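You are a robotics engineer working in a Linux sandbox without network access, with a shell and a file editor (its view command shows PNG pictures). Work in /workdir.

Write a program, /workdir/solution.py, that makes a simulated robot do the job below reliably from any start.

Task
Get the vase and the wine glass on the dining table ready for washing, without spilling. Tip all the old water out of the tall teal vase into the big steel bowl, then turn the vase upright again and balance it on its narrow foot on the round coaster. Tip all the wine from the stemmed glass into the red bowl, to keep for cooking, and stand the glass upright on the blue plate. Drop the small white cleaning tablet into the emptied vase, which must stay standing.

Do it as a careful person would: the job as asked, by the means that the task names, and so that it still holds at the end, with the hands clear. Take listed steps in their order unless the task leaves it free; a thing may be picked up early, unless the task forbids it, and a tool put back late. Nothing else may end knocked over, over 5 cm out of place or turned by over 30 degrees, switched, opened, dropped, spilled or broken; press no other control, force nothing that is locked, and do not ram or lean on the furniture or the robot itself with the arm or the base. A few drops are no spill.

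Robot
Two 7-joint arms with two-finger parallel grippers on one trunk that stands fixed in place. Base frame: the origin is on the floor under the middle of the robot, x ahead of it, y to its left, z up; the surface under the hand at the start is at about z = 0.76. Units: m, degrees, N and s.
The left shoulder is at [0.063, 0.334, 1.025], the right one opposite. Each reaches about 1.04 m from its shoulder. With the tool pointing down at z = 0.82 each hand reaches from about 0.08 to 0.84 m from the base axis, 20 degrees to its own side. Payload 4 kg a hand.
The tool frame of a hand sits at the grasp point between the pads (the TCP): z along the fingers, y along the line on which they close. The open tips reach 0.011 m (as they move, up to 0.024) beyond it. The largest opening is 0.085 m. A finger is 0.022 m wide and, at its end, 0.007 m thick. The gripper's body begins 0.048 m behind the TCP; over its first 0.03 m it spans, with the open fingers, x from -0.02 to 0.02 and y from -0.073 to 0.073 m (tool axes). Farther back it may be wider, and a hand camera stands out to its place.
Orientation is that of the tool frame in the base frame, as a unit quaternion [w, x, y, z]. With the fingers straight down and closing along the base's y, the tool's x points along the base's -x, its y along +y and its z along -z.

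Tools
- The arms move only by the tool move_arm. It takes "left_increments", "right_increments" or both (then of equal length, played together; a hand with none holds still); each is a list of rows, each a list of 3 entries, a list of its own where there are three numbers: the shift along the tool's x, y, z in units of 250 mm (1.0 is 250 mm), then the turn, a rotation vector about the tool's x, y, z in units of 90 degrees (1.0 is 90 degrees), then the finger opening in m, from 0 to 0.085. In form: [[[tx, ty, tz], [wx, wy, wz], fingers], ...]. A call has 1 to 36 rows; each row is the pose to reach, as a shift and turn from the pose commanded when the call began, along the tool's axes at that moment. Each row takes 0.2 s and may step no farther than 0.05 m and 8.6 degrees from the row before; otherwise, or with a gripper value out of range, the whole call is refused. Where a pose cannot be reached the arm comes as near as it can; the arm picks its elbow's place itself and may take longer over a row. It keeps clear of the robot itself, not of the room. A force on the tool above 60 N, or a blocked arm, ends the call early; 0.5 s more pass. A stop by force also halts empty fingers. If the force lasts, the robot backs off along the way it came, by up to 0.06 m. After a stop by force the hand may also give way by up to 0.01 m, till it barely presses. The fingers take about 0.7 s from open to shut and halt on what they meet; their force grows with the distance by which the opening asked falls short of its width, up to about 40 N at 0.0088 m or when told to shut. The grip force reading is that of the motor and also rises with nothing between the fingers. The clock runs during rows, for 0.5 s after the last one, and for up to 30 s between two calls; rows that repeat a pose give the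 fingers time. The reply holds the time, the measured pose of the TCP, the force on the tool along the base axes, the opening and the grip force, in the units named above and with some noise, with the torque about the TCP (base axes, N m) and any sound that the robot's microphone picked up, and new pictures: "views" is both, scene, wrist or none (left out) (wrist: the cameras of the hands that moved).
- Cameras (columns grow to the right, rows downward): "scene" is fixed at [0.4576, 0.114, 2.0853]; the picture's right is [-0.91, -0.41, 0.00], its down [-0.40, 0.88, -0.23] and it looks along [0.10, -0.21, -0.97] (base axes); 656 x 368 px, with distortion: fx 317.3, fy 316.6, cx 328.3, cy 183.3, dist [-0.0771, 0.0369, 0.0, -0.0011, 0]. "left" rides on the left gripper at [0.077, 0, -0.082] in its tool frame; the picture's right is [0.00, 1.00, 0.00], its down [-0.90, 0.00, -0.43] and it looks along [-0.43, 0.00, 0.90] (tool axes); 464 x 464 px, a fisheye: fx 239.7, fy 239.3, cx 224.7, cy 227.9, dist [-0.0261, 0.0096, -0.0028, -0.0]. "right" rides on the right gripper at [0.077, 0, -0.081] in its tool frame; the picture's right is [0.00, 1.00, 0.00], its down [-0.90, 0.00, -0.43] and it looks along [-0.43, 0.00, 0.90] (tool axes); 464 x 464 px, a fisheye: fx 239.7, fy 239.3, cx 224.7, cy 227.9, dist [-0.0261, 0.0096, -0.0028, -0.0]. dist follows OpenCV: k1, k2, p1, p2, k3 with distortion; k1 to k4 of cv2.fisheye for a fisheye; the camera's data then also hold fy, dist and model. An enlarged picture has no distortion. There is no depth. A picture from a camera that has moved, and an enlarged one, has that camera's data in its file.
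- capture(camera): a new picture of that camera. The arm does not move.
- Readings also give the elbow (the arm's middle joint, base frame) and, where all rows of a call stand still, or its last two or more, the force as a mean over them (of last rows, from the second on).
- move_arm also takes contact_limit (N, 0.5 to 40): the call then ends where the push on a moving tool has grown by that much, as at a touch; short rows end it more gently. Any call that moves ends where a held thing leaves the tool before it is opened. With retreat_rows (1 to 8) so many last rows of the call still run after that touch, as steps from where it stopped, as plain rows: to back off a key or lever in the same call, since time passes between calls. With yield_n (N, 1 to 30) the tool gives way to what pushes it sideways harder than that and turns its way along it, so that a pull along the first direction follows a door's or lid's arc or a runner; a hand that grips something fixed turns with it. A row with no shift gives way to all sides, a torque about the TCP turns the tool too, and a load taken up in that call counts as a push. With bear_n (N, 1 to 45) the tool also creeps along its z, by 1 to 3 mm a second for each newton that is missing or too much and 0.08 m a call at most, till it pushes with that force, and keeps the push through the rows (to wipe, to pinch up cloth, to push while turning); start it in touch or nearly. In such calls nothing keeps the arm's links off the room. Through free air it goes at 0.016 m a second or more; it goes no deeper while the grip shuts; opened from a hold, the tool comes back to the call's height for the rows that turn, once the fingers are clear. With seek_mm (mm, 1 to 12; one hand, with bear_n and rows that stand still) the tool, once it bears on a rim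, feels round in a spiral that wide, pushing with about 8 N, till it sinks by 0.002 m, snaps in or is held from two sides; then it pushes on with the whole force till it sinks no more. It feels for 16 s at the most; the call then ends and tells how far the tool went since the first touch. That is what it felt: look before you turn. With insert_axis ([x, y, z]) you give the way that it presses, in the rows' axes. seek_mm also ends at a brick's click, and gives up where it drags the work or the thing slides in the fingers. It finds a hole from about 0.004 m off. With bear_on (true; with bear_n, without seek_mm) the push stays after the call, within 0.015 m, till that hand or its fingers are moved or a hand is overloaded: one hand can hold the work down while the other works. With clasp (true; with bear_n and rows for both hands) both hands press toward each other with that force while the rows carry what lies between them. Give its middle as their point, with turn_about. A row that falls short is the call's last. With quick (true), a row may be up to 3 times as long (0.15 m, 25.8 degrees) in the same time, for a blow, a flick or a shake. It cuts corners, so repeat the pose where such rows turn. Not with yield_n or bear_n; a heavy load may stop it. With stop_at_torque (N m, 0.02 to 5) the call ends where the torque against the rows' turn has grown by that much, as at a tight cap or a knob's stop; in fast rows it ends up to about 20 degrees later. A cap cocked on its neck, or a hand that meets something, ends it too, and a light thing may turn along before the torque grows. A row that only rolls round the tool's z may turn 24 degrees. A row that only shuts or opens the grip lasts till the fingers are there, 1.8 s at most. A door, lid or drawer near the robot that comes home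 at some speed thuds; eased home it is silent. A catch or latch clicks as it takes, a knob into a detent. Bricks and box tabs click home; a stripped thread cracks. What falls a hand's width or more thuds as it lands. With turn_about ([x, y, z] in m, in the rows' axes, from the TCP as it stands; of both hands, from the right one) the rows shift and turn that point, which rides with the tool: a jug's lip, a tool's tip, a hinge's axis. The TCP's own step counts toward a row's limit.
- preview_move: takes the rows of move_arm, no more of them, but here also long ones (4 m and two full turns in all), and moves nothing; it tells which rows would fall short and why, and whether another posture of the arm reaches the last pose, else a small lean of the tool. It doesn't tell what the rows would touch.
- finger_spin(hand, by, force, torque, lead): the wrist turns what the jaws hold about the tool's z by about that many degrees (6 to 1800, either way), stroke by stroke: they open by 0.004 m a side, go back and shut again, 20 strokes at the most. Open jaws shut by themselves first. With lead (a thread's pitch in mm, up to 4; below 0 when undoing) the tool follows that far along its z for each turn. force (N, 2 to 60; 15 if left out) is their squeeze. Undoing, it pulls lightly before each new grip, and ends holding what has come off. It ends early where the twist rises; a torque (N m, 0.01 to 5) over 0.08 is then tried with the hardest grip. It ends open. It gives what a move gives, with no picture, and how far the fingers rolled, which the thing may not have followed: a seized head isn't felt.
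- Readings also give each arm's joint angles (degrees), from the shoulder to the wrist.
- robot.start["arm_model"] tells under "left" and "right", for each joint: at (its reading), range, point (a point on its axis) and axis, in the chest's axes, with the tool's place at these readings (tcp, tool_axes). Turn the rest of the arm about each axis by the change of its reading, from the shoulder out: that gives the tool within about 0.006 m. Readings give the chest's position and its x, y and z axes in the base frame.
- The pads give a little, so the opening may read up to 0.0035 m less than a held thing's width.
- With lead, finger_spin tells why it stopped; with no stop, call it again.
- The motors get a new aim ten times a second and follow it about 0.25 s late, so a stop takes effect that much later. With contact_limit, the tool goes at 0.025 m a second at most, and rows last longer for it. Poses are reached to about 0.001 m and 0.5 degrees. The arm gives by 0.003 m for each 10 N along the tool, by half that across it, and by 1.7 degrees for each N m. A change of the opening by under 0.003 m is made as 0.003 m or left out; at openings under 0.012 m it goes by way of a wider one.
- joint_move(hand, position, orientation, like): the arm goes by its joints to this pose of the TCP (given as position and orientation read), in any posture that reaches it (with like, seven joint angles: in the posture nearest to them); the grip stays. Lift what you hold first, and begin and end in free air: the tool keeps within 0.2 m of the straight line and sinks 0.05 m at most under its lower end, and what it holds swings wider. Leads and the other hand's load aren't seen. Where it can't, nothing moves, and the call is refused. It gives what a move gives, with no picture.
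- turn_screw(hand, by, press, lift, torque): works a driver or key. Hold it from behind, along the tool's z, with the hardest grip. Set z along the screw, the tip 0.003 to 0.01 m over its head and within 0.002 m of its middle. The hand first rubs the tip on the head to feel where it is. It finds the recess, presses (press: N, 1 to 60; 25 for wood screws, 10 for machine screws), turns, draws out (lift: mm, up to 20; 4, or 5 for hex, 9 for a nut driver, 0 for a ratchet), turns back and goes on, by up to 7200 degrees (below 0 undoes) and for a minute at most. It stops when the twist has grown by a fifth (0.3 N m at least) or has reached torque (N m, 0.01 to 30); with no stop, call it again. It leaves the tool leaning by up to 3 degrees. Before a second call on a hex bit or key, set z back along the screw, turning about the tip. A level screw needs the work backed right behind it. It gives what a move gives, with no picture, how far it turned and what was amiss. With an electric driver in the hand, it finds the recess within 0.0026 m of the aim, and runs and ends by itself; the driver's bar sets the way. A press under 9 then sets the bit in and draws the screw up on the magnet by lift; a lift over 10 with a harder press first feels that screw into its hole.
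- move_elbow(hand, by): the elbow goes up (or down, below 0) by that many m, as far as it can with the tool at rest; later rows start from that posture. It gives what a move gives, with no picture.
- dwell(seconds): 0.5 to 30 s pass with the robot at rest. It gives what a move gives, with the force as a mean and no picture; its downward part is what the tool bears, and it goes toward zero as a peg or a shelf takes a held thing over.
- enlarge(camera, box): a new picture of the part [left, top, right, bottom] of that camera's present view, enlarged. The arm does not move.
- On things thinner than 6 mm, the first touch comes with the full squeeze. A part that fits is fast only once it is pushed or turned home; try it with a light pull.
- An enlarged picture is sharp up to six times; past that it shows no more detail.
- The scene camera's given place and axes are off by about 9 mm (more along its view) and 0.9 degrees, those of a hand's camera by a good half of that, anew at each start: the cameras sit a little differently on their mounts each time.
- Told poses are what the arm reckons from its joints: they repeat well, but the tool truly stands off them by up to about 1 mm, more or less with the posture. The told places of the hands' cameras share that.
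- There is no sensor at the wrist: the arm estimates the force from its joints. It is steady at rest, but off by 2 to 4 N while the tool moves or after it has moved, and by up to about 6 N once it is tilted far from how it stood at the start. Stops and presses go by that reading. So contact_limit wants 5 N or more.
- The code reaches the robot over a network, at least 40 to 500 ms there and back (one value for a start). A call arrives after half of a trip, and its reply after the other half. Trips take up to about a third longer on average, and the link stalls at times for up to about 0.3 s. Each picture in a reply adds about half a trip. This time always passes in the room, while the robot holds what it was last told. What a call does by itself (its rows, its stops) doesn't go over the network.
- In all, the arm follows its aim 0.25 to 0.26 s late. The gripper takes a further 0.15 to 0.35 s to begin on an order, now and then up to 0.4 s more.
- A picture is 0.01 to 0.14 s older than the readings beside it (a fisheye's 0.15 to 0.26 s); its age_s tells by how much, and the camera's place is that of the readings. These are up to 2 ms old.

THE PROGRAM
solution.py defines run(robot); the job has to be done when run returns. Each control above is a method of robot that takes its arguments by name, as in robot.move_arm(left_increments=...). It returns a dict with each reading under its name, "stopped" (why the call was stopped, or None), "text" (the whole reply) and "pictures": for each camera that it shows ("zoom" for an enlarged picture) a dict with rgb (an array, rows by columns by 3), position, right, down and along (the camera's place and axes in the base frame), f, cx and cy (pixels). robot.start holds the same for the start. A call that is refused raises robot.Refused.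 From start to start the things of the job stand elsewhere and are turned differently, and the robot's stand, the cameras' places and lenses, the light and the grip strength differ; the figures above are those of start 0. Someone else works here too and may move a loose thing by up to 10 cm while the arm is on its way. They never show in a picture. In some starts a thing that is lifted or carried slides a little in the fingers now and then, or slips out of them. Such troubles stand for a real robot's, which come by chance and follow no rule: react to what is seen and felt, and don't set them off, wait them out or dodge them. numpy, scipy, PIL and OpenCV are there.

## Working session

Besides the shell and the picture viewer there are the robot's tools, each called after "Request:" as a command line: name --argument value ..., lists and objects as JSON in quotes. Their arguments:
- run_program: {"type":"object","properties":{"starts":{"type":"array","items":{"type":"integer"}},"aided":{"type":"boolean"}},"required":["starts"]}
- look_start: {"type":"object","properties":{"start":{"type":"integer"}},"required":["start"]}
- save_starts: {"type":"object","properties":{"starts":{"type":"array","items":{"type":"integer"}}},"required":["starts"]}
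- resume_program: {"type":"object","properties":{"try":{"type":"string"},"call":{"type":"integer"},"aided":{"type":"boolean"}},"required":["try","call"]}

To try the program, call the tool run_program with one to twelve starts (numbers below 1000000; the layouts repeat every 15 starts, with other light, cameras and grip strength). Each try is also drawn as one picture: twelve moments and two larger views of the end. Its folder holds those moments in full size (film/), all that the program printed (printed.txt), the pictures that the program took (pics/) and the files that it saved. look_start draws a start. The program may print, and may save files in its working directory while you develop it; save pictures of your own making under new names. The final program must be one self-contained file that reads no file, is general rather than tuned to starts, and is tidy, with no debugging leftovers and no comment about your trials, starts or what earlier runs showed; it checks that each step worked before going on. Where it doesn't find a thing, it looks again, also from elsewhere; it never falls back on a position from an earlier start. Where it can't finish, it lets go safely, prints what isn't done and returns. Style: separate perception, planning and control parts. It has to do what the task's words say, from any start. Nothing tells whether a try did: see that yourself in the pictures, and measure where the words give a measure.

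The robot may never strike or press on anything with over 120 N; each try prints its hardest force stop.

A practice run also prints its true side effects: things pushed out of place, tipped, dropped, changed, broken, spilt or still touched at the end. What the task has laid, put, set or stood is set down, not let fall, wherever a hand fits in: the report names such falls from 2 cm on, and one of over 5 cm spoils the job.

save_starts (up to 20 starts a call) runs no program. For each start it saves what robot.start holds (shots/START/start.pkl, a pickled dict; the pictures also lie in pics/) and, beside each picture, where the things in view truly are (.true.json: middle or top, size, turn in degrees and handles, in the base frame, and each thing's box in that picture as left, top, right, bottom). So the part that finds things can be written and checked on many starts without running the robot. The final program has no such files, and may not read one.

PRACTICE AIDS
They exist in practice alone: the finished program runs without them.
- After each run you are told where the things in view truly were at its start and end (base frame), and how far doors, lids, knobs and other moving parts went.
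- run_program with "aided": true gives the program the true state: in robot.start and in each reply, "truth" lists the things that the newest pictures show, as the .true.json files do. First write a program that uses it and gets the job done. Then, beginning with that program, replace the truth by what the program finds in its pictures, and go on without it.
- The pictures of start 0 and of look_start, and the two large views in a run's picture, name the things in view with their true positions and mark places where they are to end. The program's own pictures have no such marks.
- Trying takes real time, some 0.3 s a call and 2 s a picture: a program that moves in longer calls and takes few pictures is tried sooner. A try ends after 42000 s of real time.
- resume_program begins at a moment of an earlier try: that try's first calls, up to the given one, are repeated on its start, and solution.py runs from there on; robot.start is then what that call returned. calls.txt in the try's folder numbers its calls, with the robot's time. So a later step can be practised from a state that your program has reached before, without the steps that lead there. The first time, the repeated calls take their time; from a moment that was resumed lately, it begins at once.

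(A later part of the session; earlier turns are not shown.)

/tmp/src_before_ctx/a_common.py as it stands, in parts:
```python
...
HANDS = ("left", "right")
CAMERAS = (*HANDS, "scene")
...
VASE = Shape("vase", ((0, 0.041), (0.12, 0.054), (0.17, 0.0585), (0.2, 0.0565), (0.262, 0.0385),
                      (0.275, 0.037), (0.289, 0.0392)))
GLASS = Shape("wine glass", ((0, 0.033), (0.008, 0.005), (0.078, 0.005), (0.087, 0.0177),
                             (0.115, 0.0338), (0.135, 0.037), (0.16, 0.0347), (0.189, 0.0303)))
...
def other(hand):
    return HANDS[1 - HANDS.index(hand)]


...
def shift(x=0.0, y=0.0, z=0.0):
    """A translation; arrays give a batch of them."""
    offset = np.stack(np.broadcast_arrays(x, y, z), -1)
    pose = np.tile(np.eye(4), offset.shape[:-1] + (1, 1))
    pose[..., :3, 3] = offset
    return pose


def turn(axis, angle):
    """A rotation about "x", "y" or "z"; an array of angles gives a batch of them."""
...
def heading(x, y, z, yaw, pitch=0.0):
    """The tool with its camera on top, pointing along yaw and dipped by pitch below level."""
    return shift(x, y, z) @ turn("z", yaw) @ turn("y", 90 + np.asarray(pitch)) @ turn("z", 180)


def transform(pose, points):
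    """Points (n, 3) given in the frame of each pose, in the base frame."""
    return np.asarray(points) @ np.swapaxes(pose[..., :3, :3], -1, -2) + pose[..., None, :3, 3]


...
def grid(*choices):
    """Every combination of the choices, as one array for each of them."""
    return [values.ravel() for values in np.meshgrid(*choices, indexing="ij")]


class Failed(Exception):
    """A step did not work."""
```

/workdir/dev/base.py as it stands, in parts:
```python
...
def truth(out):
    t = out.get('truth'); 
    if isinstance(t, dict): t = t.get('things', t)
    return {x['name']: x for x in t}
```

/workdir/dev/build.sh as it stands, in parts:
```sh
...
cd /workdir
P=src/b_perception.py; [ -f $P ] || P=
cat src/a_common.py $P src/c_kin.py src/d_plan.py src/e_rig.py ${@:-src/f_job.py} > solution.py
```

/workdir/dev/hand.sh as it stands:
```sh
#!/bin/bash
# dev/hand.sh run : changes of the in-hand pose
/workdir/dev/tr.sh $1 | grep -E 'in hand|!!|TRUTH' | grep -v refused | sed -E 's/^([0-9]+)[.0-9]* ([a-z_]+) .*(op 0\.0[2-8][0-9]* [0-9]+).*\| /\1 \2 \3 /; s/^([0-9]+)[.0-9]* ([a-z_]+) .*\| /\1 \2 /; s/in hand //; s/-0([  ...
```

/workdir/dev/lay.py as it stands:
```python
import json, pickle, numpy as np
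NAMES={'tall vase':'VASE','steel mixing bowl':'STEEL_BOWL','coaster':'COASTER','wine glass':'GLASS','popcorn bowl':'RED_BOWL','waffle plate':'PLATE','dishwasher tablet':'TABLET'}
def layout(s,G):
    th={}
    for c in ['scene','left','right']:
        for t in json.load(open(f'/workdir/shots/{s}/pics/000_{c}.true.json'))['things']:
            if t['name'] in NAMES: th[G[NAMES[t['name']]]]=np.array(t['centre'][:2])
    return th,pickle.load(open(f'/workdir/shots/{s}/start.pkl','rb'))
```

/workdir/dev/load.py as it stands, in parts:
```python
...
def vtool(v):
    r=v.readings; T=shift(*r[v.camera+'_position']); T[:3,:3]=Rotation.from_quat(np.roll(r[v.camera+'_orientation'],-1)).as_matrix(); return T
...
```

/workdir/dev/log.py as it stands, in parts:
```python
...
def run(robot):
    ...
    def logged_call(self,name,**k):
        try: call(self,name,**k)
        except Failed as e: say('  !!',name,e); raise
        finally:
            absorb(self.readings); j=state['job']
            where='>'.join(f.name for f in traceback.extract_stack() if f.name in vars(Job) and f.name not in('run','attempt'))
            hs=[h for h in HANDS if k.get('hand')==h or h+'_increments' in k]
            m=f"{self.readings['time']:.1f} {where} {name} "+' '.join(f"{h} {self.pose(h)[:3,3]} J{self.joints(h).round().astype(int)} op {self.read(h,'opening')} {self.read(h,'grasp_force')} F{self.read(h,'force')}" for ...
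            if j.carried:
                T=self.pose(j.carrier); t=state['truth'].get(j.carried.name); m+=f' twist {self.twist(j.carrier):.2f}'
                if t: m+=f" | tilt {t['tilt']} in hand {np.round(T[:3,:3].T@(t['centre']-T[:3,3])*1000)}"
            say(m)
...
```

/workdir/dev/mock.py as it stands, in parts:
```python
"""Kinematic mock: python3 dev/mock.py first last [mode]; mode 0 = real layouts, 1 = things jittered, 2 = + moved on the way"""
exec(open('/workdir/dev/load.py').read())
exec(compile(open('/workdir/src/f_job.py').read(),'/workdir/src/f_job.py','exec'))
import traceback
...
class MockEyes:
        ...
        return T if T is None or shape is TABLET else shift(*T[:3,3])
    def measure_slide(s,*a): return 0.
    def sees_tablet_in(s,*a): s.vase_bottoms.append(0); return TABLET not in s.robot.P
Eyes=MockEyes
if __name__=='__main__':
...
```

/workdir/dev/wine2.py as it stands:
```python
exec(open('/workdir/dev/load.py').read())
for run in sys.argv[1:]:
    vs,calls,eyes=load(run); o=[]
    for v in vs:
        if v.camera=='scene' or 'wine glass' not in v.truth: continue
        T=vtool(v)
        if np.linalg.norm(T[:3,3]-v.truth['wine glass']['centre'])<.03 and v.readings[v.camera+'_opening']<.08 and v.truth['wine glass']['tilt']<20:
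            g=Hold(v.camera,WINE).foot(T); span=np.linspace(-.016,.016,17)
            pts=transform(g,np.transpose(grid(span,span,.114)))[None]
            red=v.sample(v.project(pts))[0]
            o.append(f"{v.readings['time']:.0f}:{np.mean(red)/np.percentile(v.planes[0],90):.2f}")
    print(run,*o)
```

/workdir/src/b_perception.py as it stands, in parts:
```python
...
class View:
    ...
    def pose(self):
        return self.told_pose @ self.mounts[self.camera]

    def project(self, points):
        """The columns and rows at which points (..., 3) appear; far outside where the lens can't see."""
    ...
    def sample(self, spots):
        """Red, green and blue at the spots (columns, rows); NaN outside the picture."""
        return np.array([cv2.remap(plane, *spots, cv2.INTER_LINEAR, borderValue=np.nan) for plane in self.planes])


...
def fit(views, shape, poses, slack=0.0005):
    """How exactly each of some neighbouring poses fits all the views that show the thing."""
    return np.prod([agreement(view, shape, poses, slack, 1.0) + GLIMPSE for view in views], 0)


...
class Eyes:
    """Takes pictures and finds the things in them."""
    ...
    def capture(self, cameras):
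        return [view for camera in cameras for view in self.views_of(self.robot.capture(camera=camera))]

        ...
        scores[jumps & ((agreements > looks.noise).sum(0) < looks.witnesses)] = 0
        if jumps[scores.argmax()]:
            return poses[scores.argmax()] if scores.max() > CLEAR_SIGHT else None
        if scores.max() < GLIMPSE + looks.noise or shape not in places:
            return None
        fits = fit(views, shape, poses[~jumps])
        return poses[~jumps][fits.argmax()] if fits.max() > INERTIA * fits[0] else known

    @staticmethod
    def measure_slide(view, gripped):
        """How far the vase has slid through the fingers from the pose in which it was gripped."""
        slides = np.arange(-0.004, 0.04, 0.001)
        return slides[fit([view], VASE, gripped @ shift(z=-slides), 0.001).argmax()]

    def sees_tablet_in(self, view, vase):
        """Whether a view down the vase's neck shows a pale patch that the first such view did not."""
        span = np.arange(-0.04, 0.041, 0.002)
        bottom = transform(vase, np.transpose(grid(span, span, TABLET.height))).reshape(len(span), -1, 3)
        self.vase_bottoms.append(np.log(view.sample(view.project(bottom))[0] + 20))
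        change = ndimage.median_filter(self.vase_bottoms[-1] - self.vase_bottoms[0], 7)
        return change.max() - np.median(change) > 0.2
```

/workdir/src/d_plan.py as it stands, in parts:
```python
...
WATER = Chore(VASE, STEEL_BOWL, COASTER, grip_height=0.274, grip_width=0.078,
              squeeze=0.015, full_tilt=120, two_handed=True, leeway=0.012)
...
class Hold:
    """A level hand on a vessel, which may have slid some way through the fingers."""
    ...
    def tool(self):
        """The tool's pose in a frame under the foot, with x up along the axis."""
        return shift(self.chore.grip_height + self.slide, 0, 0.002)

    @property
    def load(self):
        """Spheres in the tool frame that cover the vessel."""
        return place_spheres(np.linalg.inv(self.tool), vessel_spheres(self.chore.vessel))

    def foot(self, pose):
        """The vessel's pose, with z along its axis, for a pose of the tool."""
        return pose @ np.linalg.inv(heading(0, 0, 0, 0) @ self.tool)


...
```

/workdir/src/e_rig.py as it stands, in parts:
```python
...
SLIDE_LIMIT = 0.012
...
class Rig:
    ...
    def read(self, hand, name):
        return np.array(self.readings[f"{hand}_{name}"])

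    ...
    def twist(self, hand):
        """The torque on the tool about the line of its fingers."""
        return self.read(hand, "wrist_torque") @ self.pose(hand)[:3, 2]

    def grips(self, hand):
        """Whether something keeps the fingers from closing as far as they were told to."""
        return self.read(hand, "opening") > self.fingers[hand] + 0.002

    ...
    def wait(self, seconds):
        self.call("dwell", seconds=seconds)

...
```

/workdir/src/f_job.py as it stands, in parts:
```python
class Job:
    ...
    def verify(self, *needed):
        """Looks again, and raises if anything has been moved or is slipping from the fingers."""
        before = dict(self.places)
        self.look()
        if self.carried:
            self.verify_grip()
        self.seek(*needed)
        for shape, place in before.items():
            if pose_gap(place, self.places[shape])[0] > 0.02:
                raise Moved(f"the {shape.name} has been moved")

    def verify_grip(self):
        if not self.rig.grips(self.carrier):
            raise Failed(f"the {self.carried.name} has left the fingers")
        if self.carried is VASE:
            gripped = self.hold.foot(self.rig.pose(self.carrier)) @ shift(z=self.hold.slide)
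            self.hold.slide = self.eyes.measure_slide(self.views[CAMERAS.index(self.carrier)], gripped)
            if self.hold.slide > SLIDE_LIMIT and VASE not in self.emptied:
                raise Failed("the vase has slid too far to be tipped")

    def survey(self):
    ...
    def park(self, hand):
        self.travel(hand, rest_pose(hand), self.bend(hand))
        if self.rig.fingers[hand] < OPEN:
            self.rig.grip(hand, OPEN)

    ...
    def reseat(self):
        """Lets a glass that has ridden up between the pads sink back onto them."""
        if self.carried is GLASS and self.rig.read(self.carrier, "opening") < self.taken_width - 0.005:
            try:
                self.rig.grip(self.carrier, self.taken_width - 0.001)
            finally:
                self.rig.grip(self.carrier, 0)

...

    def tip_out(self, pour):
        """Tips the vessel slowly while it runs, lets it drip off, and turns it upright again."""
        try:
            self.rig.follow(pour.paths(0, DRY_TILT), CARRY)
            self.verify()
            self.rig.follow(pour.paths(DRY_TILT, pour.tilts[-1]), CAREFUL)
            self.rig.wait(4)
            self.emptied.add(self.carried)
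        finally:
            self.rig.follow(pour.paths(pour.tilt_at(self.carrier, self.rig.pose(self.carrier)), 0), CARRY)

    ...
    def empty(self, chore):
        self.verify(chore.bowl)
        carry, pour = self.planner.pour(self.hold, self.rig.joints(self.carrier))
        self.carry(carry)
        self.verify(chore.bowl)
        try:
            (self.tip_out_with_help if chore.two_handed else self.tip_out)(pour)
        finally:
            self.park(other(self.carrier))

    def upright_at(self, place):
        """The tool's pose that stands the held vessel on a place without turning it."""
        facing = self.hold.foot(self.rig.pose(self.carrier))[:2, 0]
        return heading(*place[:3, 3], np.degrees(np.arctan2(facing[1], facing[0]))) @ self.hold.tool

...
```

```bash
cd /workdir && python3 - <<'E'
p='src/f_job.py'; s=open(p).read()
s=s.replace('''    def tip_out(self, pour):
''','''    def drain(self):
        """Waits until the load on the hands has stopped falling."""
        loads = []
        while len(loads) < 2 or loads[-2] - loads[-1] > 0.2:
            self.rig.wait(2)
            loads.append(self.rig.load())
        self.verify_held()

    def tip_out(self, pour):
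''')
s=s.replace("            self.rig.wait(4)\n","            self.drain()\n")
s=s.replace('''    def verify_grip(self):
        if not self.rig.grips(self.carrier):
            raise Failed(f"the {self.carried.name} has left the fingers")
        if self.carried is VASE:
            gripped = self.hold.foot(self.rig.pose(self.carrier)) @ shift(z=self.hold.slide)
            self.hold.slide = self.eyes.measure_slide(self.views[CAMERAS.index(self.carrier)], gripped)
            if self.hold.slide > SLIDE_LIMIT and VASE not in self.emptied:
                raise Failed("the vase has slid too far to be tipped")
''','''    def verify_held(self):
        if not self.rig.grips(self.carrier):
            raise Failed(f"the {self.carried.name} has left the fingers")

    def verify_slide(self):
        gripped = self.hold.foot(self.rig.pose(self.carrier)) @ shift(z=self.hold.slide)
        self.hold.slide = self.eyes.measure_slide(self.views[CAMERAS.index(self.carrier)], gripped)
        if self.hold.slide > SLIDE_LIMIT and VASE not in self.emptied:
            raise Failed("the vase has slid too far to be tipped")

    def verify_no_wine(self):
        if self.eyes.sees_wine_at(*self.eyes.capture([self.carrier]), self.rig.pose(self.carrier)):
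            self.emptied.remove(GLASS)
            raise Failed("there is still wine in the glass")
''')
s=s.replace('''        if self.carried:
            self.verify_grip()
''','''        if self.carried:
            self.verify_held()
        if self.carried is VASE:
            self.verify_slide()
''')
s=s.replace("        self.verify_grip()\n","        self.verify_held()\n")
s=s.replace('''            self.park(other(self.carrier))

    def upright_at''','''            self.park(other(self.carrier))
        if self.carried is GLASS:
            self.reseat()
            self.verify_no_wine()

    def upright_at''')
open(p,'w').write(s)
p='src/e_rig.py'; s=open(p).read()
s=s.replace('''    def grips(self, hand):''','''    def load(self):
        """The weight that both hands bear together."""
        return -sum(self.read(hand, "force")[2] for hand in HANDS)

    def grips(self, hand):''')
open(p,'w').write(s)
p='src/b_perception.py'; s=open(p).read()
s=s.replace('''    def sees_tablet_in(self''','''    @staticmethod
    def sees_wine_at(view, tool):
        """Whether a dark pool shows in the upright glass between a hand's fingers."""
        span = np.linspace(-0.016, 0.016, 17)
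        red = view.sample(view.project(transform(tool[None], np.transpose(grid(0, span, span)))))[0]
        return red.mean() < 0.55 * np.percentile(view.planes[0], 90)

    def sees_tablet_in(self''')
open(p,'w').write(s)
p='dev/mock.py'; s=open(p).read()
s=s.replace("    def measure_slide(s,*a): return 0.\n","    def measure_slide(s,*a): return 0.\n    def sees_wine_at(s,*a): return False\n")
open(p,'w').write(s)
p='dev/log.py'; s=open(p).read()
s=s.replace("m+=f' twist {self.twist(j.carrier):.2f}'","m+=f' load {self.load():.2f} twist {self.twist(j.carrier):.2f}'")
open(p,'w').write(s)
p='dev/wine2.py'; s=open(p).read()
s=s.replace(''':.2f}")''',''':.2f}{'W' if Eyes.sees_wine_at(v,T) else ''}")''')
open(p,'w').write(s)
E
grep -n verify_grip src/*; python3 dev/wine2.py 028_start14 028_start15; dev/mk.sh 0 2 0; dev/build.sh src/f_job.py dev/log.py dev/notruth.py; df -h /workdir | tail -1; (nohup nice -n 19 env OMP_NUM_THREADS=1 OPENBLAS_NUM_THREADS=1 python3 dev/mock.py 200 300 2 > /tmp/m2.txt 2>&1 &)
```

```text
028_start14 236:0.32W 245:0.49W 274:0.95 285:0.93 290:0.69
028_start15 201:0.30W 209:0.51W 237:1.00 244:0.91 248:0.80
0 t 389 calls 103 pics 107 cpu 10 vase tilt 120 h 0.11/0.09/0.08 off 0.052 wine tilt 125 h 0.11/0.09/0.07 off 0.021 {} []
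1 t 357 calls 98 pics 107 cpu 10 vase tilt 120 h 0.10/0.09/0.08 off 0.052 wine tilt 125 h 0.11/0.09/0.07 off 0.021 {} []
/dev/vda        252G  3.0G   79G   4% /
```

Request:
run_program --starts '[17,18,19,21,22,27]' --aided true

```text
start 17: the program ran to its end; ended at 386 s after 210 calls; force stops 0; side effects: none; picture: runs/029_start17/film.png
truly, at the start (base frame, m): tall vase middle [0.511, 0.016, 0.905], turned -171.0 degrees; steel mixing bowl middle [0.728, -0.167, 0.822], turned 87.0 degrees; coaster middle [0.322, -0.136, 0.763], turned -170.0 degrees; wine glass middle [0.399, -0.348, 0.855], turned 64.0 degrees; popcorn bowl middle [0.71, -0.566, 0.806], turned 5.0 degrees; waffle plate middle [0.388, -0.516, 0.773], turned -3.0 degrees; dishwasher tablet middle [0.671, 0.058, 0.768], turned -128.0 degrees
truly, at the end (base frame, m): tall vase middle [0.318, -0.14, 0.912], turned -62.0 degrees; steel mixing bowl middle [0.728, -0.167, 0.822], turned 87.0 degrees; coaster middle [0.322, -0.136, 0.763], turned -170.0 degrees; wine glass middle [0.386, -0.514, 0.86], turned 34.0 degrees; popcorn bowl middle [0.71, -0.566, 0.806], turned 5.0 degrees; waffle plate middle [0.388, -0.516, 0.773], turned -3.0 degrees
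tablet seen to land True 0.77
The job is done.

start 18: the program ran to its end; ended at 428 s after 202 calls; force stops 0; side effects: none; picture: runs/029_start18/film.png
truly, at the start (base frame, m): tall vase middle [0.686, 0.228, 0.905], turned 20.0 degrees; steel mixing bowl middle [0.682, -0.003, 0.822], turned -88.0 degrees; coaster middle [0.444, 0.025, 0.763], turned 107.0 degrees; wine glass middle [0.718, -0.203, 0.855], turned -19.0 degrees; popcorn bowl middle [0.809, -0.381, 0.806], turned 19.0 degrees; waffle plate middle [0.512, -0.451, 0.773], turned -59.0 degrees; dishwasher tablet middle [0.708, 0.335, 0.768], turned -179.0 degrees
truly, at the end (base frame, m): tall vase middle [0.447, 0.029, 0.912], turned -106.0 degrees; steel mixing bowl middle [0.682, -0.003, 0.822], turned -88.0 degrees; coaster middle [0.444, 0.025, 0.763], turned 107.0 degrees; wine glass middle [0.512, -0.45, 0.86], turned -20.0 degrees; popcorn bowl middle [0.809, -0.381, 0.806], turned 19.0 degrees; waffle plate middle [0.512, -0.451, 0.773], turned -59.0 degrees
tablet seen to land True 0.67
The job is done.

start 19: the program ran to its end; ended at 426 s after 227 calls; force stops 0; side effects: none; picture: runs/029_start19/film.png
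truly, at the start (base frame, m): tall vase middle [0.522, 0.041, 0.905], turned -135.0 degrees; steel mixing bowl middle [0.781, -0.153, 0.822], turned 89.0 degrees; coaster middle [0.526, -0.12, 0.763], turned 73.0 degrees; wine glass middle [0.547, -0.284, 0.855], turned 169.0 degrees; popcorn bowl middle [0.726, -0.508, 0.806], turned -102.0 degrees; waffle plate middle [0.45, -0.507, 0.773], turned 13.0 degrees; dishwasher tablet middle [0.582, 0.225, 0.768], turned 140.0 degrees
truly, at the end (base frame, m): tall vase middle [0.52, -0.11, 0.912], turned 137.0 degrees; steel mixing bowl middle [0.781, -0.153, 0.822], turned 89.0 degrees; coaster middle [0.526, -0.12, 0.763], turned 74.0 degrees; wine glass middle [0.453, -0.506, 0.86], turned 139.0 degrees; popcorn bowl middle [0.726, -0.508, 0.806], turned -102.0 degrees; waffle plate middle [0.45, -0.507, 0.773], turned 13.0 degrees; dishwasher tablet middle [0.532, -0.107, 0.783], turned 142.0 degrees
TRUTH MOVED vase [0.526, -0.115, 0.912] -> [0.52, -0.11, 0.912] tilt 0 at 175.2
A step did not work: the tablet has been moved
tablet seen to land True 0.9
The job is done.

start 21: the program ran to its end; ended at 423 s after 229 calls; force stops 0; side effects: none; picture: runs/029_start21/film.png
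truly, at the start (base frame, m): tall vase middle [0.379, 0.238, 0.905], turned -84.0 degrees; steel mixing bowl middle [0.782, -0.052, 0.822], turned 91.0 degrees; coaster middle [0.539, -0.068, 0.763], turned 141.0 degrees; wine glass middle [0.485, -0.248, 0.855], turned 84.0 degrees; popcorn bowl middle [0.736, -0.409, 0.806], turned -6.0 degrees; waffle plate middle [0.479, -0.418, 0.773], turned 96.0 degrees; dishwasher tablet middle [0.584, 0.337, 0.768], turned -48.0 degrees
truly, at the end (base frame, m): tall vase middle [0.539, -0.071, 0.912], turned -144.0 degrees; steel mixing bowl middle [0.782, -0.052, 0.822], turned 91.0 degrees; coaster middle [0.539, -0.068, 0.763], turned 141.0 degrees; wine glass middle [0.477, -0.414, 0.86], turned 49.0 degrees; popcorn bowl middle [0.736, -0.409, 0.806], turned -6.0 degrees; waffle plate middle [0.479, -0.418, 0.773], turned 96.0 degrees; dishwasher tablet middle [0.55, -0.068, 0.783], turned -27.0 degrees
tablet seen to land True 0.85
The job is done.

start 22: the program ran to its end; ended at 490 s after 241 calls; force stops 0; side effects: none; picture: runs/029_start22/film.png
truly, at the start (base frame, m): tall vase middle [0.497, 0.257, 0.905], turned 140.0 degrees; steel mixing bowl middle [0.742, -0.134, 0.822], turned -87.0 degrees; coaster middle [0.409, -0.091, 0.763], turned -107.0 degrees; wine glass middle [0.466, -0.219, 0.855], turned -151.0 degrees; popcorn bowl middle [0.762, -0.451, 0.806], turned -92.0 degrees; waffle plate middle [0.442, -0.421, 0.773], turned -103.0 degrees; dishwasher tablet middle [0.645, 0.185, 0.768], turned 160.0 degrees
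truly, at the end (base frame, m): tall vase middle [0.409, -0.093, 0.912], turned -131.0 degrees; steel mixing bowl middle [0.742, -0.134, 0.822], turned -87.0 degrees; coaster middle [0.409, -0.091, 0.763], turned -107.0 degrees; wine glass middle [0.442, -0.418, 0.86], turned -173.0 degrees; popcorn bowl middle [0.762, -0.451, 0.806], turned -92.0 degrees; waffle plate middle [0.442, -0.421, 0.773], turned -103.0 degrees; dishwasher tablet middle [0.412, -0.093, 0.783], turned 171.0 degrees
TRUTH MOVED vase [0.403, -0.095, 0.913] -> [0.4, -0.106, 0.912] tilt 0 at 188.9
tablet seen to land True 0.77
The job is done.

start 27: the program ran to its end; ended at 400 s after 200 calls; force stops 0; side effects: none; picture: runs/029_start27/film.png
truly, at the start (base frame, m): tall vase middle [0.363, 0.187, 0.905], turned 158.0 degrees; steel mixing bowl middle [0.711, -0.131, 0.822], turned -3.0 degrees; coaster middle [0.325, -0.055, 0.763], turned 14.0 degrees; wine glass middle [0.453, -0.167, 0.855], turned -65.0 degrees; popcorn bowl middle [0.752, -0.436, 0.806], turned 177.0 degrees; waffle plate middle [0.46, -0.356, 0.773], turned 91.0 degrees; dishwasher tablet middle [0.692, 0.287, 0.768], turned 107.0 degrees
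truly, at the end (base frame, m): tall vase middle [0.327, -0.058, 0.912], turned 138.0 degrees; steel mixing bowl middle [0.711, -0.131, 0.822], turned -3.0 degrees; coaster middle [0.325, -0.055, 0.763], turned 14.0 degrees; wine glass middle [0.459, -0.354, 0.86], turned -89.0 degrees; popcorn bowl middle [0.752, -0.436, 0.806], turned 177.0 degrees; waffle plate middle [0.46, -0.356, 0.773], turned 91.0 degrees
tablet seen to land True 0.66
The job is done.
```

```bash
cd /workdir; for r in 19 22 21; do echo == $r; dev/hand.sh 029_start$r | cut -c1-200 | head -70; done; grep -v 'job is done' /tmp/m2.txt | grep -v '{} \[' | grep -v 'has been moved' | cut -c1-420 | head -30; grep -c 'job is done' /tmp/m2.txt; pgrep -f mock.py
```

```text
== 19
61 take op 0.0792 22 tilt 0 [-129 -1 -2.]
63 take op 0.0792 22 tilt 0 [-129 -1 -1.]
68 carry op 0.0792 22 tilt 0 [-130 -1 -2.]
89 reach tilt 0 [-129 -1 -2.]
92 tip_out_with_help tilt 0 [-130 -1 -2.]
98 lay_fingers_on tilt 0 [-130 -2 -2.]
100 lay_fingers_on tilt 0 [-129 -1 -2.]
102 lay_fingers_on tilt 0 [-129 -1 -1.]
106 tip_out op 0.0792 22 tilt 50 [-130 -1 -1.]
112 tip_out op 0.0792 22 tilt 85 [-132 -2 -3.]
119 drain tilt 121 [-133 -2 -2.]
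122 drain tilt 120 [-132 -2 -2.]
130 tip_out op 0.0792 22 tilt 1 [-129 -3 -2.]
153 carry op 0.0792 22 tilt 1 [-129 -4 -2.]
158 carry op 0.0796 22 tilt 1 [-136 -2 -3.]
159 carry op 0.0796 23 tilt 1 [-137 -2 -3.]
164 lower op 0.0796 22 tilt 1 [-136 -2 -3.]
 !! stopped in row 17 (right hand): the force on the tool changed by as much as was asked
169 set_down op 0.0796 23 tilt 1 [-136 -3 -3.]
TRUTH MOVED vase [0.526, 0.115, 0.912] -> [0.52, 0.11, 0.912] tilt 0 at 175.2
223 take op 0.0731 22 tilt 0 [-19 0 0.]
232 carry op 0.0731 22 tilt 1 [-19 -1 0.]
239 tip_out op 0.0731 23 tilt 51 [-20 -2 0.]
245 tip_out op 0.0731 22 tilt 88 [-21 -2 0.]
250 tip_out op 0.0731 22 tilt 125 [-22 -1 0.]
264 tip_out op 0.0706 22 tilt 0 [-16 0 0.]
270 carry op 0.0706 22 tilt 0 [-17 0 1.]
271 carry op 0.0706 22 tilt 0 [-17 0 0.]
276 lower op 0.0706 22 tilt 0 [-17 0 0.]
 !! stopped in row 19 (right hand): the force on the tool changed by as much as was asked
282 set_down op 0.0698 21 tilt 0 [-17 0 0.]
372 take op 0.0252 13 tilt 0 [-1 0 19.]
374 take op 0.0252 14 tilt 0 [0 0 18.]
394 close_in op 0.0252 13 tilt 30 [0 0 19.]
== 22
65 take op 0.0792 24 tilt 0 [-129 0 -3.]
68 take op 0.0792 23 tilt 0 [-130 1 -1.]
78 carry op 0.0795 23 tilt 0 [-137 0 -4.]
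80 carry op 0.0795 24 tilt 1 [-136 0 -5.]
91 travel tilt 1 [-137 0 -4.]
127 tip_out op 0.0795 23 tilt 84 [-138 1 -3.]
133 tip_out op 0.0795 23 tilt 120 [-137 1 -5.]
135 drain tilt 121 [-138 0 -5.]
146 tip_out op 0.0795 24 tilt 1 [-137 -4 -4.]
165 park op 0.0851 0 tilt 1 [-137 -4 -3.]
170 carry op 0.0795 23 tilt 1 [-137 -4 -4.]
177 lower op 0.0795 24 tilt 2 [-136 -4 -4.]
 !! stopped in row 17 (right hand): the force on the tool changed by as much as was asked
183 set_down op 0.0795 24 tilt 1 [-136 -4 -4.]
TRUTH MOVED vase [0.403, 0.095, 0.913] -> [0.4, 0.106, 0.912] tilt 0 at 188.9
229 take op 0.0792 23 tilt 0 [-129 -1 -2.]
231 take op 0.0792 23 tilt 0 [-130 -1 -3.]
233 lower op 0.0792 23 tilt 0 [-130 0 -1.]
 !! stopped in row 16 (left hand): the force on the tool changed by as much as was asked
239 set_down op 0.0792 23 tilt 0 [-130 0 -2.]
290 take op 0.0736 24 tilt 0 [-19 -1 -1.]
292 take op 0.0733 23 tilt 0 [-19 0 -1.]
302 carry op 0.0733 23 tilt 0 [-19 -1 -1.]
315 tip_out op 0.0733 23 tilt 88 [-19 0 -1.]
321 tip_out op 0.0733 23 tilt 125 [-18 0 -1.]
334 tip_out op 0.0733 23 tilt 0 [-19 -1 -1.]
342 carry op 0.0707 23 tilt 0 [-16 0 0.]
344 carry op 0.0707 23 tilt 0 [-16 -1 0.]
349 lower op 0.0707 23 tilt 0 [-16 0 -1.]
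 !! stopped in row 19 (right hand): the force on the tool changed by as much as was asked
356 set_down op 0.0707 22 tilt 0 [-16 -1 -1.]
431 take op 0.0253 17 tilt 0 [1 -2 18.]
433 take op 0.0253 17 tilt 0 [1 -1 18.]
435 pick_tablet op 0.0253 17 tilt 1 [0 -1 18.]
440 reach op 0.0253 17 tilt 10 [1 -1 18.]
443 travel op 0.0253 17 tilt 15 [1 0 18.]
445 reach op 0.0253 17 tilt 15 [1 -1 18.]
450 close_in op 0.0253 18 tilt 15 [1 0 19.]
454 close_in op 0.0253 17 tilt 15 [1 0 18.]
== 21
55 take op 0.0789 25 tilt 0 [-128 0 -2.]
64 carry op 0.0789 24 tilt 1 [-128 0 -1.]
66 carry op 0.0789 24 tilt 0 [-128 0 -2.]
99 tip_out op 0.0789 25 tilt 50 [-128 0 -3.]
105 tip_out op 0.0789 25 tilt 84 [-129 0 -2.]
112 drain tilt 120 [-129 0 -3.]
122 tip_out op 0.0789 24 tilt 0 [-129 -1 -1.]
125 tip_out_with_help tilt 0 [-129 -1 -2.]
145 carry op 0.0789 24 tilt 0 [-128 0 -1.]
150 carry op 0.0789 24 tilt 0 [-129 0 -2.]
156 lower op 0.0789 24 tilt 0 [-129 0 -1.]
 !! stopped in row 17 (right hand): the force on the tool changed by as much as was asked
161 set_down op 0.0789 24 tilt 0 [-129 0 -2.]
228 take op 0.0741 24 tilt 0 [-19 0 -3.]
230 take op 0.0741 24 tilt 0 [-19 0 -2.]
237 carry op 0.0741 24 tilt 0 [-19 0 -3.]
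244 carry op 0.0741 24 tilt 1 [-19 -1 -3.]
248 tip_out op 0.0741 24 tilt 50 [-19 -1 -2.]
254 tip_out op 0.0741 24 tilt 88 [-20 0 -3.]
259 tip_out op 0.0741 24 tilt 125 [-19 -1 -3.]
262 drain tilt 125 [-20 -1 -3.]
272 tip_out op 0.0741 24 tilt 1 [-18 0 -3.]
279 carry op 0.0741 23 tilt 1 [-19 -1 -3.]
284 carry op 0.0741 24 tilt 1 [-19 0 -3.]
290 lower op 0.0741 24 tilt 1 [-18 0 -2.]
 !! stopped in row 17 (right hand): the force on the tool changed by as much as was asked
295 set_down op 0.0735 23 tilt 0 [-18 0 -2.]
370 take op 0.0252 15 tilt 0 [0 -1 18.]
372 take op 0.0252 14 tilt 0 [0 0 18.]
374 pick_tablet op 0.0252 14 tilt 0 [0 -1 18.]
378 reach op 0.0252 14 tilt 0 [-1 0 18.]
383 travel op 0.0252 14 tilt 30 [0 -1 19.]
385 reach op 0.0252 14 tilt 30 [0 -1 18.]
388 close_in op 0.0252 14 tilt 30 [1 -1 18.]
391 close_in op 0.0252 14 tilt 30 [0 0 18.]
211 t 420 calls 107 pics 119 cpu 17 vase tilt 120 h 0.09/0.09/0.08 off 0.071 wine tilt 125 h 0.11/0.09/0.07 off 0.021 {'thing': (-0.016, 'do_tablet>pick_tablet>close_in left steel bowl', 355)} ['moved steel bowl in close_in>travel', 'moved steel bowl in close_in>travel', 'moved blue plate in close_in>travel', 'tablet off 0.007']
212 t 407 calls 108 pics 125 cpu 12 vase tilt 120 h 0.21/0.16/0.10 off 0.071 wine tilt 125 h 0.11/0.09/0.07 off 0.021 {'load': (-0.004, 'empty>carry vase wine glass', 64)} ['moved wine glass in empty>carry', 'moved red bowl in empty>carry', 'tablet off 0.001']
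225 t 401 calls 103 pics 107 cpu 10 vase tilt 120 h 0.10/0.09/0.08 off 0.052 wine tilt 125 h 0.11/0.09/0.07 off 0.021 {'load': (0.01, 'empty>carry wine glass vase', 217)} ['moved tablet in take_stock>clear_hands>park>travel', 'moved tablet in take_stock>clear_hands>park>travel', 'tablet off 0.003']
245 t 386 calls 102 pics 107 cpu 10 vase tilt 120 h 0.10/0.09/0.08 off 0.073 wine tilt 125 h 0.11/0.09/0.07 off 0.021 {'load': (0.01, 'empty>carry wine glass vase', 204)} ['tablet off 0.003']
251 t 421 calls 106 pics 116 cpu 14 vase tilt 120 h 0.09/0.09/0.08 off 0.071 wine tilt 125 h 0.11/0.09/0.07 off 0.021 {'thing': (0.004, 'do_tablet>pick_tablet>close_in left steel bowl', 362)} ['moved tablet in close_in', 'tablet off 0.006']
258 t 383 calls 103 pics 119 cpu 13 vase tilt 120 h 0.10/0.09/0.08 off 0.052 wine tilt 125 h 0.11/0.09/0.07 off 0.021 {'thing': (0.004, 'close_in right steel bowl', 186)} ['moved wine glass in set_down', 'moved wine glass in take_stock>clear_hands>park>travel', 'moved red bowl in close_in', 'tablet off 0.001']
100
```

```bash
cd /workdir && cat dev/tr.sh; dev/tr.sh 029_start22 168 200 | grep -v 'find \(steel\|red\|blue\|wine\|tablet\)' | cut -c1-260; echo; dev/tr.sh 029_start19 156 186 | grep -v 'find \(steel\|red\|blue\|wine\|tablet\)' | cut -c1-260; grep -n drain runs/029_start*/trace.txt | cut -c1-130
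```

```text
#!/bin/bash
# dev/tr.sh run t0 t1 : compact trace
grep -v '^   ' /workdir/runs/*$1/trace.txt | awk -v a=${2:-0} -v b=${3:-9999} '{ if ($1+0>0) t=$1+0; if (t>=a && t<=b) print }' | sed -E 's/do_chore>//; s/move_arm//; s/^([0-9.]+) [a-z_>]*>([a-z_]+) /\1 \2 /; s/J\[[^]]*\]//g; s/; the commanded.*//; s/  */ /g; s/\. / /g' | cut -c1-${W:-200}
170.0 carry right [ 0.41 -0.09 1.149] op 0.0795 23.9 F[ 1.9 -1.7 -8 ] load 5.10 twist -0.09 | tilt 1 in hand [-137 -4 -4.]
171.7 carry right [ 0.409 -0.09 1.149] op 0.0795 23.7 F[ 1.1 -0.7 -7.1] load 4.30 twist -0.16 | tilt 1 in hand [-137 -4 -4.]
177.4 lower right [ 0.408 -0.09 1.073] op 0.0795 24.4 F[ 0.4 -1.3 -6.4] load 3.90 twist -0.14 | tilt 2 in hand [-136 -4 -4.]
 !! stopped in row 17 (right hand): the force on the tool changed by as much as was asked
183.7 set_down right [ 0.409 -0.09 1.049] op 0.0795 24.4 F[ 1.5 -2.1 -2.7] load 0.20 twist -0.15 | tilt 1 in hand [-136 -4 -4.]
185.6 let_go right [ 0.409 -0.09 1.05 ] op 0.0851 0.2 F[ 0.2 -1.5 3 ]
TRUTH MOVED vase [0.403, -0.095, 0.913] -> [0.4, -0.106, 0.912] tilt 0 at 188.9
188.9 let_go right [ 0.409 -0.156 1.05 ] op 0.0851 0.0 F[-0.1 0 1.1]
191.3 reach right [ 0.408 -0.156 1.18 ] op 0.0851 0.1 F[ 1.4 -2 1.8]
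196.0 travel joint_move right [ 0.419 -0.49 1.29 ] op 0.0851 0.0 F[ 0.6 -0.1 1.4]

158.4 carry right [ 0.527 -0.121 1.141] op 0.0796 22.9 F[ 0.1 -0.1 -3.9] load 7.10 twist -0.09 | tilt 1 in hand [-136 -2 -3.]
159.9 carry right [ 0.526 -0.121 1.141] op 0.0796 23.2 F[-0.1 -0.4 -5.6] load 8.70 twist 0.15 | tilt 1 in hand [-137 -2 -3.]
164.3 lower right [ 0.527 -0.121 1.074] op 0.0796 22.6 F[-1.9 -0.3 -4.8] load 8.00 twist 0.18 | tilt 1 in hand [-136 -2 -3.]
 !! stopped in row 17 (right hand): the force on the tool changed by as much as was asked
169.8 set_down right [ 0.527 -0.121 1.049] op 0.0796 23.1 F[-2.2 1.6 -0.3] load 3.50 twist 0.13 | tilt 1 in hand [-136 -3 -3.]
171.3 let_go right [ 0.527 -0.121 1.05 ] op 0.0853 0.0 F[-1.4 3.2 5.5]
TRUTH MOVED vase [0.526, -0.115, 0.912] -> [0.52, -0.11, 0.912] tilt 0 at 175.2
175.2 let_go right [ 0.468 -0.094 1.048] op 0.0853 0.0 F[-1 1.5 3.3]
177.3 reach right [ 0.468 -0.094 1.18 ] op 0.0853 0.0 F[-0.7 -1.3 1.1]
184.2 travel joint_move right [ 0.575 -0.116 1.545] op 0.0853 0.0 F[0.4 0.6 0.9]
runs/029_start17/trace.txt:116:123.2 do_chore>empty>tip_out_with_help>tip_out>drain dwell  load 5.90 twist 0.04 | tilt 120 in hand
runs/029_start17/trace.txt:117:125.9 do_chore>empty>tip_out_with_help>tip_out>drain dwell  load 6.10 twist 0.04 | tilt 120 in hand
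runs/029_start17/trace.txt:219:239.3 do_chore>empty>tip_out>drain dwell  load 1.70 twist -0.36 | tilt 125 in hand [-19.  -0.   0.]
runs/029_start17/trace.txt:220:242.0 do_chore>empty>tip_out>drain dwell  load 1.70 twist -0.36 | tilt 125 in hand [-19.  -0.   0.]
runs/029_start18/trace.txt:107:139.6 do_chore>empty>tip_out_with_help>tip_out>drain dwell  load 11.80 twist -0.69 | tilt 120 in ha
runs/029_start18/trace.txt:108:142.5 do_chore>empty>tip_out_with_help>tip_out>drain dwell  load 11.90 twist -0.69 | tilt 120 in ha
runs/029_start18/trace.txt:209:275.7 do_chore>empty>tip_out>drain dwell  load 1.10 twist 0.29 | tilt 125 in hand [-18.   0.  -2.]
runs/029_start18/trace.txt:210:278.6 do_chore>empty>tip_out>drain dwell  load 0.90 twist 0.29 | tilt 125 in hand [-18.   0.  -2.]
runs/029_start18/trace.txt:211:281.6 do_chore>empty>tip_out>drain dwell  load 1.10 twist 0.29 | tilt 125 in hand [-18.   0.  -2.]
runs/029_start19/trace.txt:108:119.9 do_chore>empty>tip_out_with_help>tip_out>drain dwell  load 15.20 twist 1.11 | tilt 121 in han
runs/029_start19/trace.txt:109:122.6 do_chore>empty>tip_out_with_help>tip_out>drain dwell  load 15.00 twist 1.09 | tilt 120 in han
runs/029_start19/trace.txt:213:253.2 do_chore>empty>tip_out>drain dwell  load 2.80 twist 0.68 | tilt 125 in hand [-22.  -1.  -0.]
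runs/029_start19/trace.txt:214:255.9 do_chore>empty>tip_out>drain dwell  load 2.70 twist 0.68 | tilt 125 in hand [-22.  -1.  -0.]
runs/029_start21/trace.txt:115:112.6 do_chore>empty>tip_out_with_help>tip_out>drain dwell  load 12.00 twist 0.88 | tilt 120 in han
runs/029_start21/trace.txt:116:115.2 do_chore>empty>tip_out_with_help>tip_out>drain dwell  load 12.10 twist 0.88 | tilt 120 in han
runs/029_start21/trace.txt:240:262.5 do_chore>empty>tip_out>drain dwell  load 4.80 twist 0.20 | tilt 125 in hand [-20.  -1.  -3.]
runs/029_start21/trace.txt:241:265.1 do_chore>empty>tip_out>drain dwell  load 4.70 twist 0.21 | tilt 125 in hand [-20.  -1.  -3.]
runs/029_start22/trace.txt:115:135.9 do_chore>empty>tip_out_with_help>tip_out>drain dwell  load 1.70 twist 0.66 | tilt 121 in hand
runs/029_start22/trace.txt:116:138.8 do_chore>empty>tip_out_with_help>tip_out>drain dwell  load 1.80 twist 0.66 | tilt 121 in hand
runs/029_start22/trace.txt:272:324.0 do_chore>empty>tip_out>drain dwell  load -1.10 twist -0.08 | tilt 125 in hand [-18.  -0.  -1.
runs/029_start22/trace.txt:273:326.9 do_chore>empty>tip_out>drain dwell  load -1.10 twist -0.08 | tilt 125 in hand [-18.  -0.  -1.
runs/029_start27/trace.txt:106:120.4 do_chore>empty>tip_out_with_help>tip_out>drain dwell  load 7.60 twist 0.07 | tilt 121 in hand
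runs/029_start27/trace.txt:107:123.2 do_chore>empty>tip_out_with_help>tip_out>drain dwell  load 7.70 twist 0.07 | tilt 121 in hand
runs/029_start27/trace.txt:208:241.7 do_chore>empty>tip_out>drain dwell  load -2.60 twist -0.17 | tilt 125 in hand [-19.   0.  -2.
runs/029_start27/trace.txt:209:244.5 do_chore>empty>tip_out>drain dwell  load -2.50 twist -0.17 | tilt 125 in hand [-19.   0.  -2.
```

```bash
cd /workdir && cat > dev/ev11.py <<'E'
"""slide and lean of the held vase"""
exec(open('/workdir/dev/load.py').read())
def measure(views,tool):
    ch=np.zeros(3); h=Hold('left',WATER)
    def feet(c): return tool@np.linalg.inv(heading(0,0,0,0)@shift(.274+c[:,0],0,.002)@turn('z',c[:,1])@turn('y',c[:,2]))
    for choices in ((np.arange(-.004,.04,.002),np.arange(-6,7,2),np.arange(-6,7,2)),(np.arange(-.003,.0031,.001),np.arange(-1.5,1.6,.3),np.arange(-1.5,1.6,.3))):
        c=ch+np.transpose(grid(*choices)); ch=c[fit(views,VASE,feet(c),.001).argmax()]
    return (np.linalg.inv(tool)@feet(ch[None])[0]@[0,0,.145,1])[:3]*1000
for run in sys.argv[1:]:
    vs,calls,eyes=load(run); o=[]
    for kind,name,idx,g,r in calls:
        if kind!='slide': continue
        v=vs[idx[0]]; T=vtool(v); i0=idx[0]-CAMERAS.index(v.camera); tr=(np.linalg.inv(T)@[*v.truth['vase']['centre'],1])[:3]*1000
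        o.append(f"{run[4:]} {v.readings['time']:.0f} true {tr.round(1)} own {(measure([v],T)-tr).round(1)} all {(measure(vs[i0:i0+3],T)-tr).round(1)}")
    print(*o[-4:],sep='\n')
E
export OMP_NUM_THREADS=1 OPENBLAS_NUM_THREADS=1; time (echo 029_start{17,18,19,21,22,27} 028_start1{4,5,6} 025_start{11,20,9} | xargs -P2 -n1 python3 dev/ev11.py)
```

```text
start17 110 true [-129.5    0.1   -2.5] own [ 0.5 -1.4  3.9] all [ 0.6 -1.9 -0.9]
start17 151 true [-128.6   -1.6   -3.1] own [-0.3  0.9  7.6] all [ 0.7 -0.9 -0.3]
start17 157 true [-129.3   -1.7   -2.6] own [0.3 2.3 5.8] all [ 0.3 -0.4  1.7]
start17 161 true [-128.9   -0.7   -2.2] own [-0.1 -0.6  4.1] all [-0.1 -1.3  2. ]
start18 124 true [-128.5    0.7   -2.4] own [ 0.6  0.5 -2.9] all [-0.5  0.5  0.4]
start18 168 true [-128.4   -0.1   -3.5] own [ 0.5  0.1 -3. ] all [ 0.4  0.1 -0.6]
start18 175 true [-128.3    0.    -3.3] own [ 0.4 -0.  -2.5] all [-0.6 -0.  -1.2]
start18 181 true [-129.     0.4   -4.1] own [ 1.2  0.9 -3. ] all [ 1.1  0.3 -0.4]
start19 106 true [-131.4   -1.3   -1.6] own [0.4 1.3 0.3] all [ 1.5 -1.5 -1.1]
start19 146 true [-128.8   -3.1   -1.8] own [-1.2  1.3  3.2] all [-0.1 -0.  -0.2]
start19 160 true [-136.5   -2.1   -2.6] own [ 1.9  0.7 -7.4] all [ 0.5 -0.7  0.6]
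start19 164 true [-135.8   -2.2   -3.2] own [ 1.1  0.4 -6. ] all [-0.1 -1.8  0.5]
start21 99 true [-128.5   -0.3   -2.5] own [-1.1 -0.4 13. ] all [-0.5  1.6  1.2]
start21 140 true [-128.8   -1.    -2.2] own [-0.   1.7  9.2] all [0.8 1.  0.2]
start21 152 true [-129.     0.2   -2.2] own [0.2 1.8 9.8] all [1.  1.8 1.5]
start21 156 true [-128.9    0.5   -1.4] own [-0.1  0.2  3.9] all [-0.1  0.9  1.5]
start22 165 true [-136.6   -4.3   -3.2] own [ 2.   1.7 -7.5] all [0.7 1.  0.5]
start22 172 true [-136.5   -3.7   -3.8] own [ 2.  -0.4 -6.9] all [0.6 0.3 1.1]
start22 177 true [-136.4   -4.1   -4. ] own [ 2.1  2.7 -9.3] all [-0.6  1.4  2.7]
start22 233 true [-128.9   -0.1   -1.4] own [-0.   1.5  5.9] all [0.9 0.8 0.8]
start14 113 true [-128.6    0.7   -1.7] own [-0.4 -2.1  1.7] all [-0.4 -1.4  1.7]
start14 154 true [-129.6    0.7   -2.6] own [-0.4 -0.1  6.3] all [-0.4 -0.1  1.3]
start14 168 true [-132.     0.5   -1. ] own [ 0.1  2.7 -3.8] all [-1.   2.   2.2]
start14 173 true [-131.6    0.8   -0.9] own [-1.4 -3.6  2.1] all [-1.4 -1.5  0.3]
start27 106 true [-128.3    0.3   -1.2] own [ 0.3 -1.   4.8] all [ 1.3 -1.7 -0.8]
start27 146 true [-128.6   -0.7   -3.1] own [0.7 1.3 8. ] all [1.6 1.3 0.5]
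start27 153 true [-129.1   -0.9   -3.5] own [1.1 0.9 7. ] all [2.1 1.6 0.1]
start27 158 true [-129.1   -0.4   -3.8] own [1.1 1.1 7.3] all [2.1 1.7 0.4]
start15 100 true [-129.8   -0.1   -1.2] own [ 0.8 -0.6  3.7] all [ 1.7 -0.6  0.5]
start15 140 true [-129.4   -1.1   -1.9] own [0.4 0.4 4.4] all [ 0.4  0.4 -0.8]
start15 146 true [-130.    -1.6   -1.3] own [1.  0.9 2. ] all [ 2.   0.9 -1.4]
start15 150 true [-129.6   -0.4   -1.9] own [ 0.6 -0.2  3.8] all [ 0.6 -0.2 -0.1]
start16 108 true [-129.1    0.3   -4.8] own [0.2 4.2 4.8] all [ 1.3  2.4 -0.5]
start16 148 true [-129.2   -0.7   -4.9] own [0.2 3.1 2.2] all [ 0.3  0.7 -0.3]
start16 154 true [-129.4   -0.2   -4.5] own [ 0.5  2.3 -0.6] all [0.5 0.2 0. ]
start16 159 true [-129.4   -0.2   -4.7] own [0.5 1.6 0.2] all [ 0.5  0.2 -0.5]
start11 100 true [-128.2   -0.4   -1.9] own [-0.8 -0.9  3.1] all [-0.8  1.1  0.6]
start11 140 true [-129.9    0.8   -6.2] own [-1.1 -0.8  4.2] all [-1.  -1.5  0.3]
start11 154 true [-135.1    0.7   -3.3] own [  2.5  -0.7 -16.2] all [-23.5  12.1  20.5]
start11 158 true [-135.3    1.1   -2.4] own [  2.6   0.3 -16.3] all [-1.7  1.5  2.4]
start20 94 true [-130.     0.     1.3] own [2.  0.6 0.5] all [ 2.  -0.  -1.9]
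start20 133 true [-129.2   -1.3   -0.2] own [0.2 0.6 3.4] all [ 1.2  0.6 -1.1]
start20 138 true [-129.4   -1.8   -0.3] own [0.4 1.8 3.5] all [ 1.4  0.5 -1.7]
start20 142 true [-129.2   -1.2   -0.3] own [0.2 1.2 3.5] all [ 1.2  0.5 -0.3]
start9 68 true [-130.1    2.5    8.4] own [ 1.9 -2.5  6.5] all [ 2.2 -0.1 -3.9]
start9 88 true [-130.     2.7    8.3] own [ 2.4 -1.5  2. ] all [ 3.1  1.1 -4.1]
start9 100 true [-129.5    0.6    5.5] own [ 0.9 -0.6  5.3] all [ 1.5 -0.6 -2.3]
start9 142 true [-130.8    1.5    6.3] own [ 2.6 -2.9  7.9] all [ 2.9 -0.9 -2.5]
real	0m23.439s
user	0m41.260s
sys	0m3.303s
```

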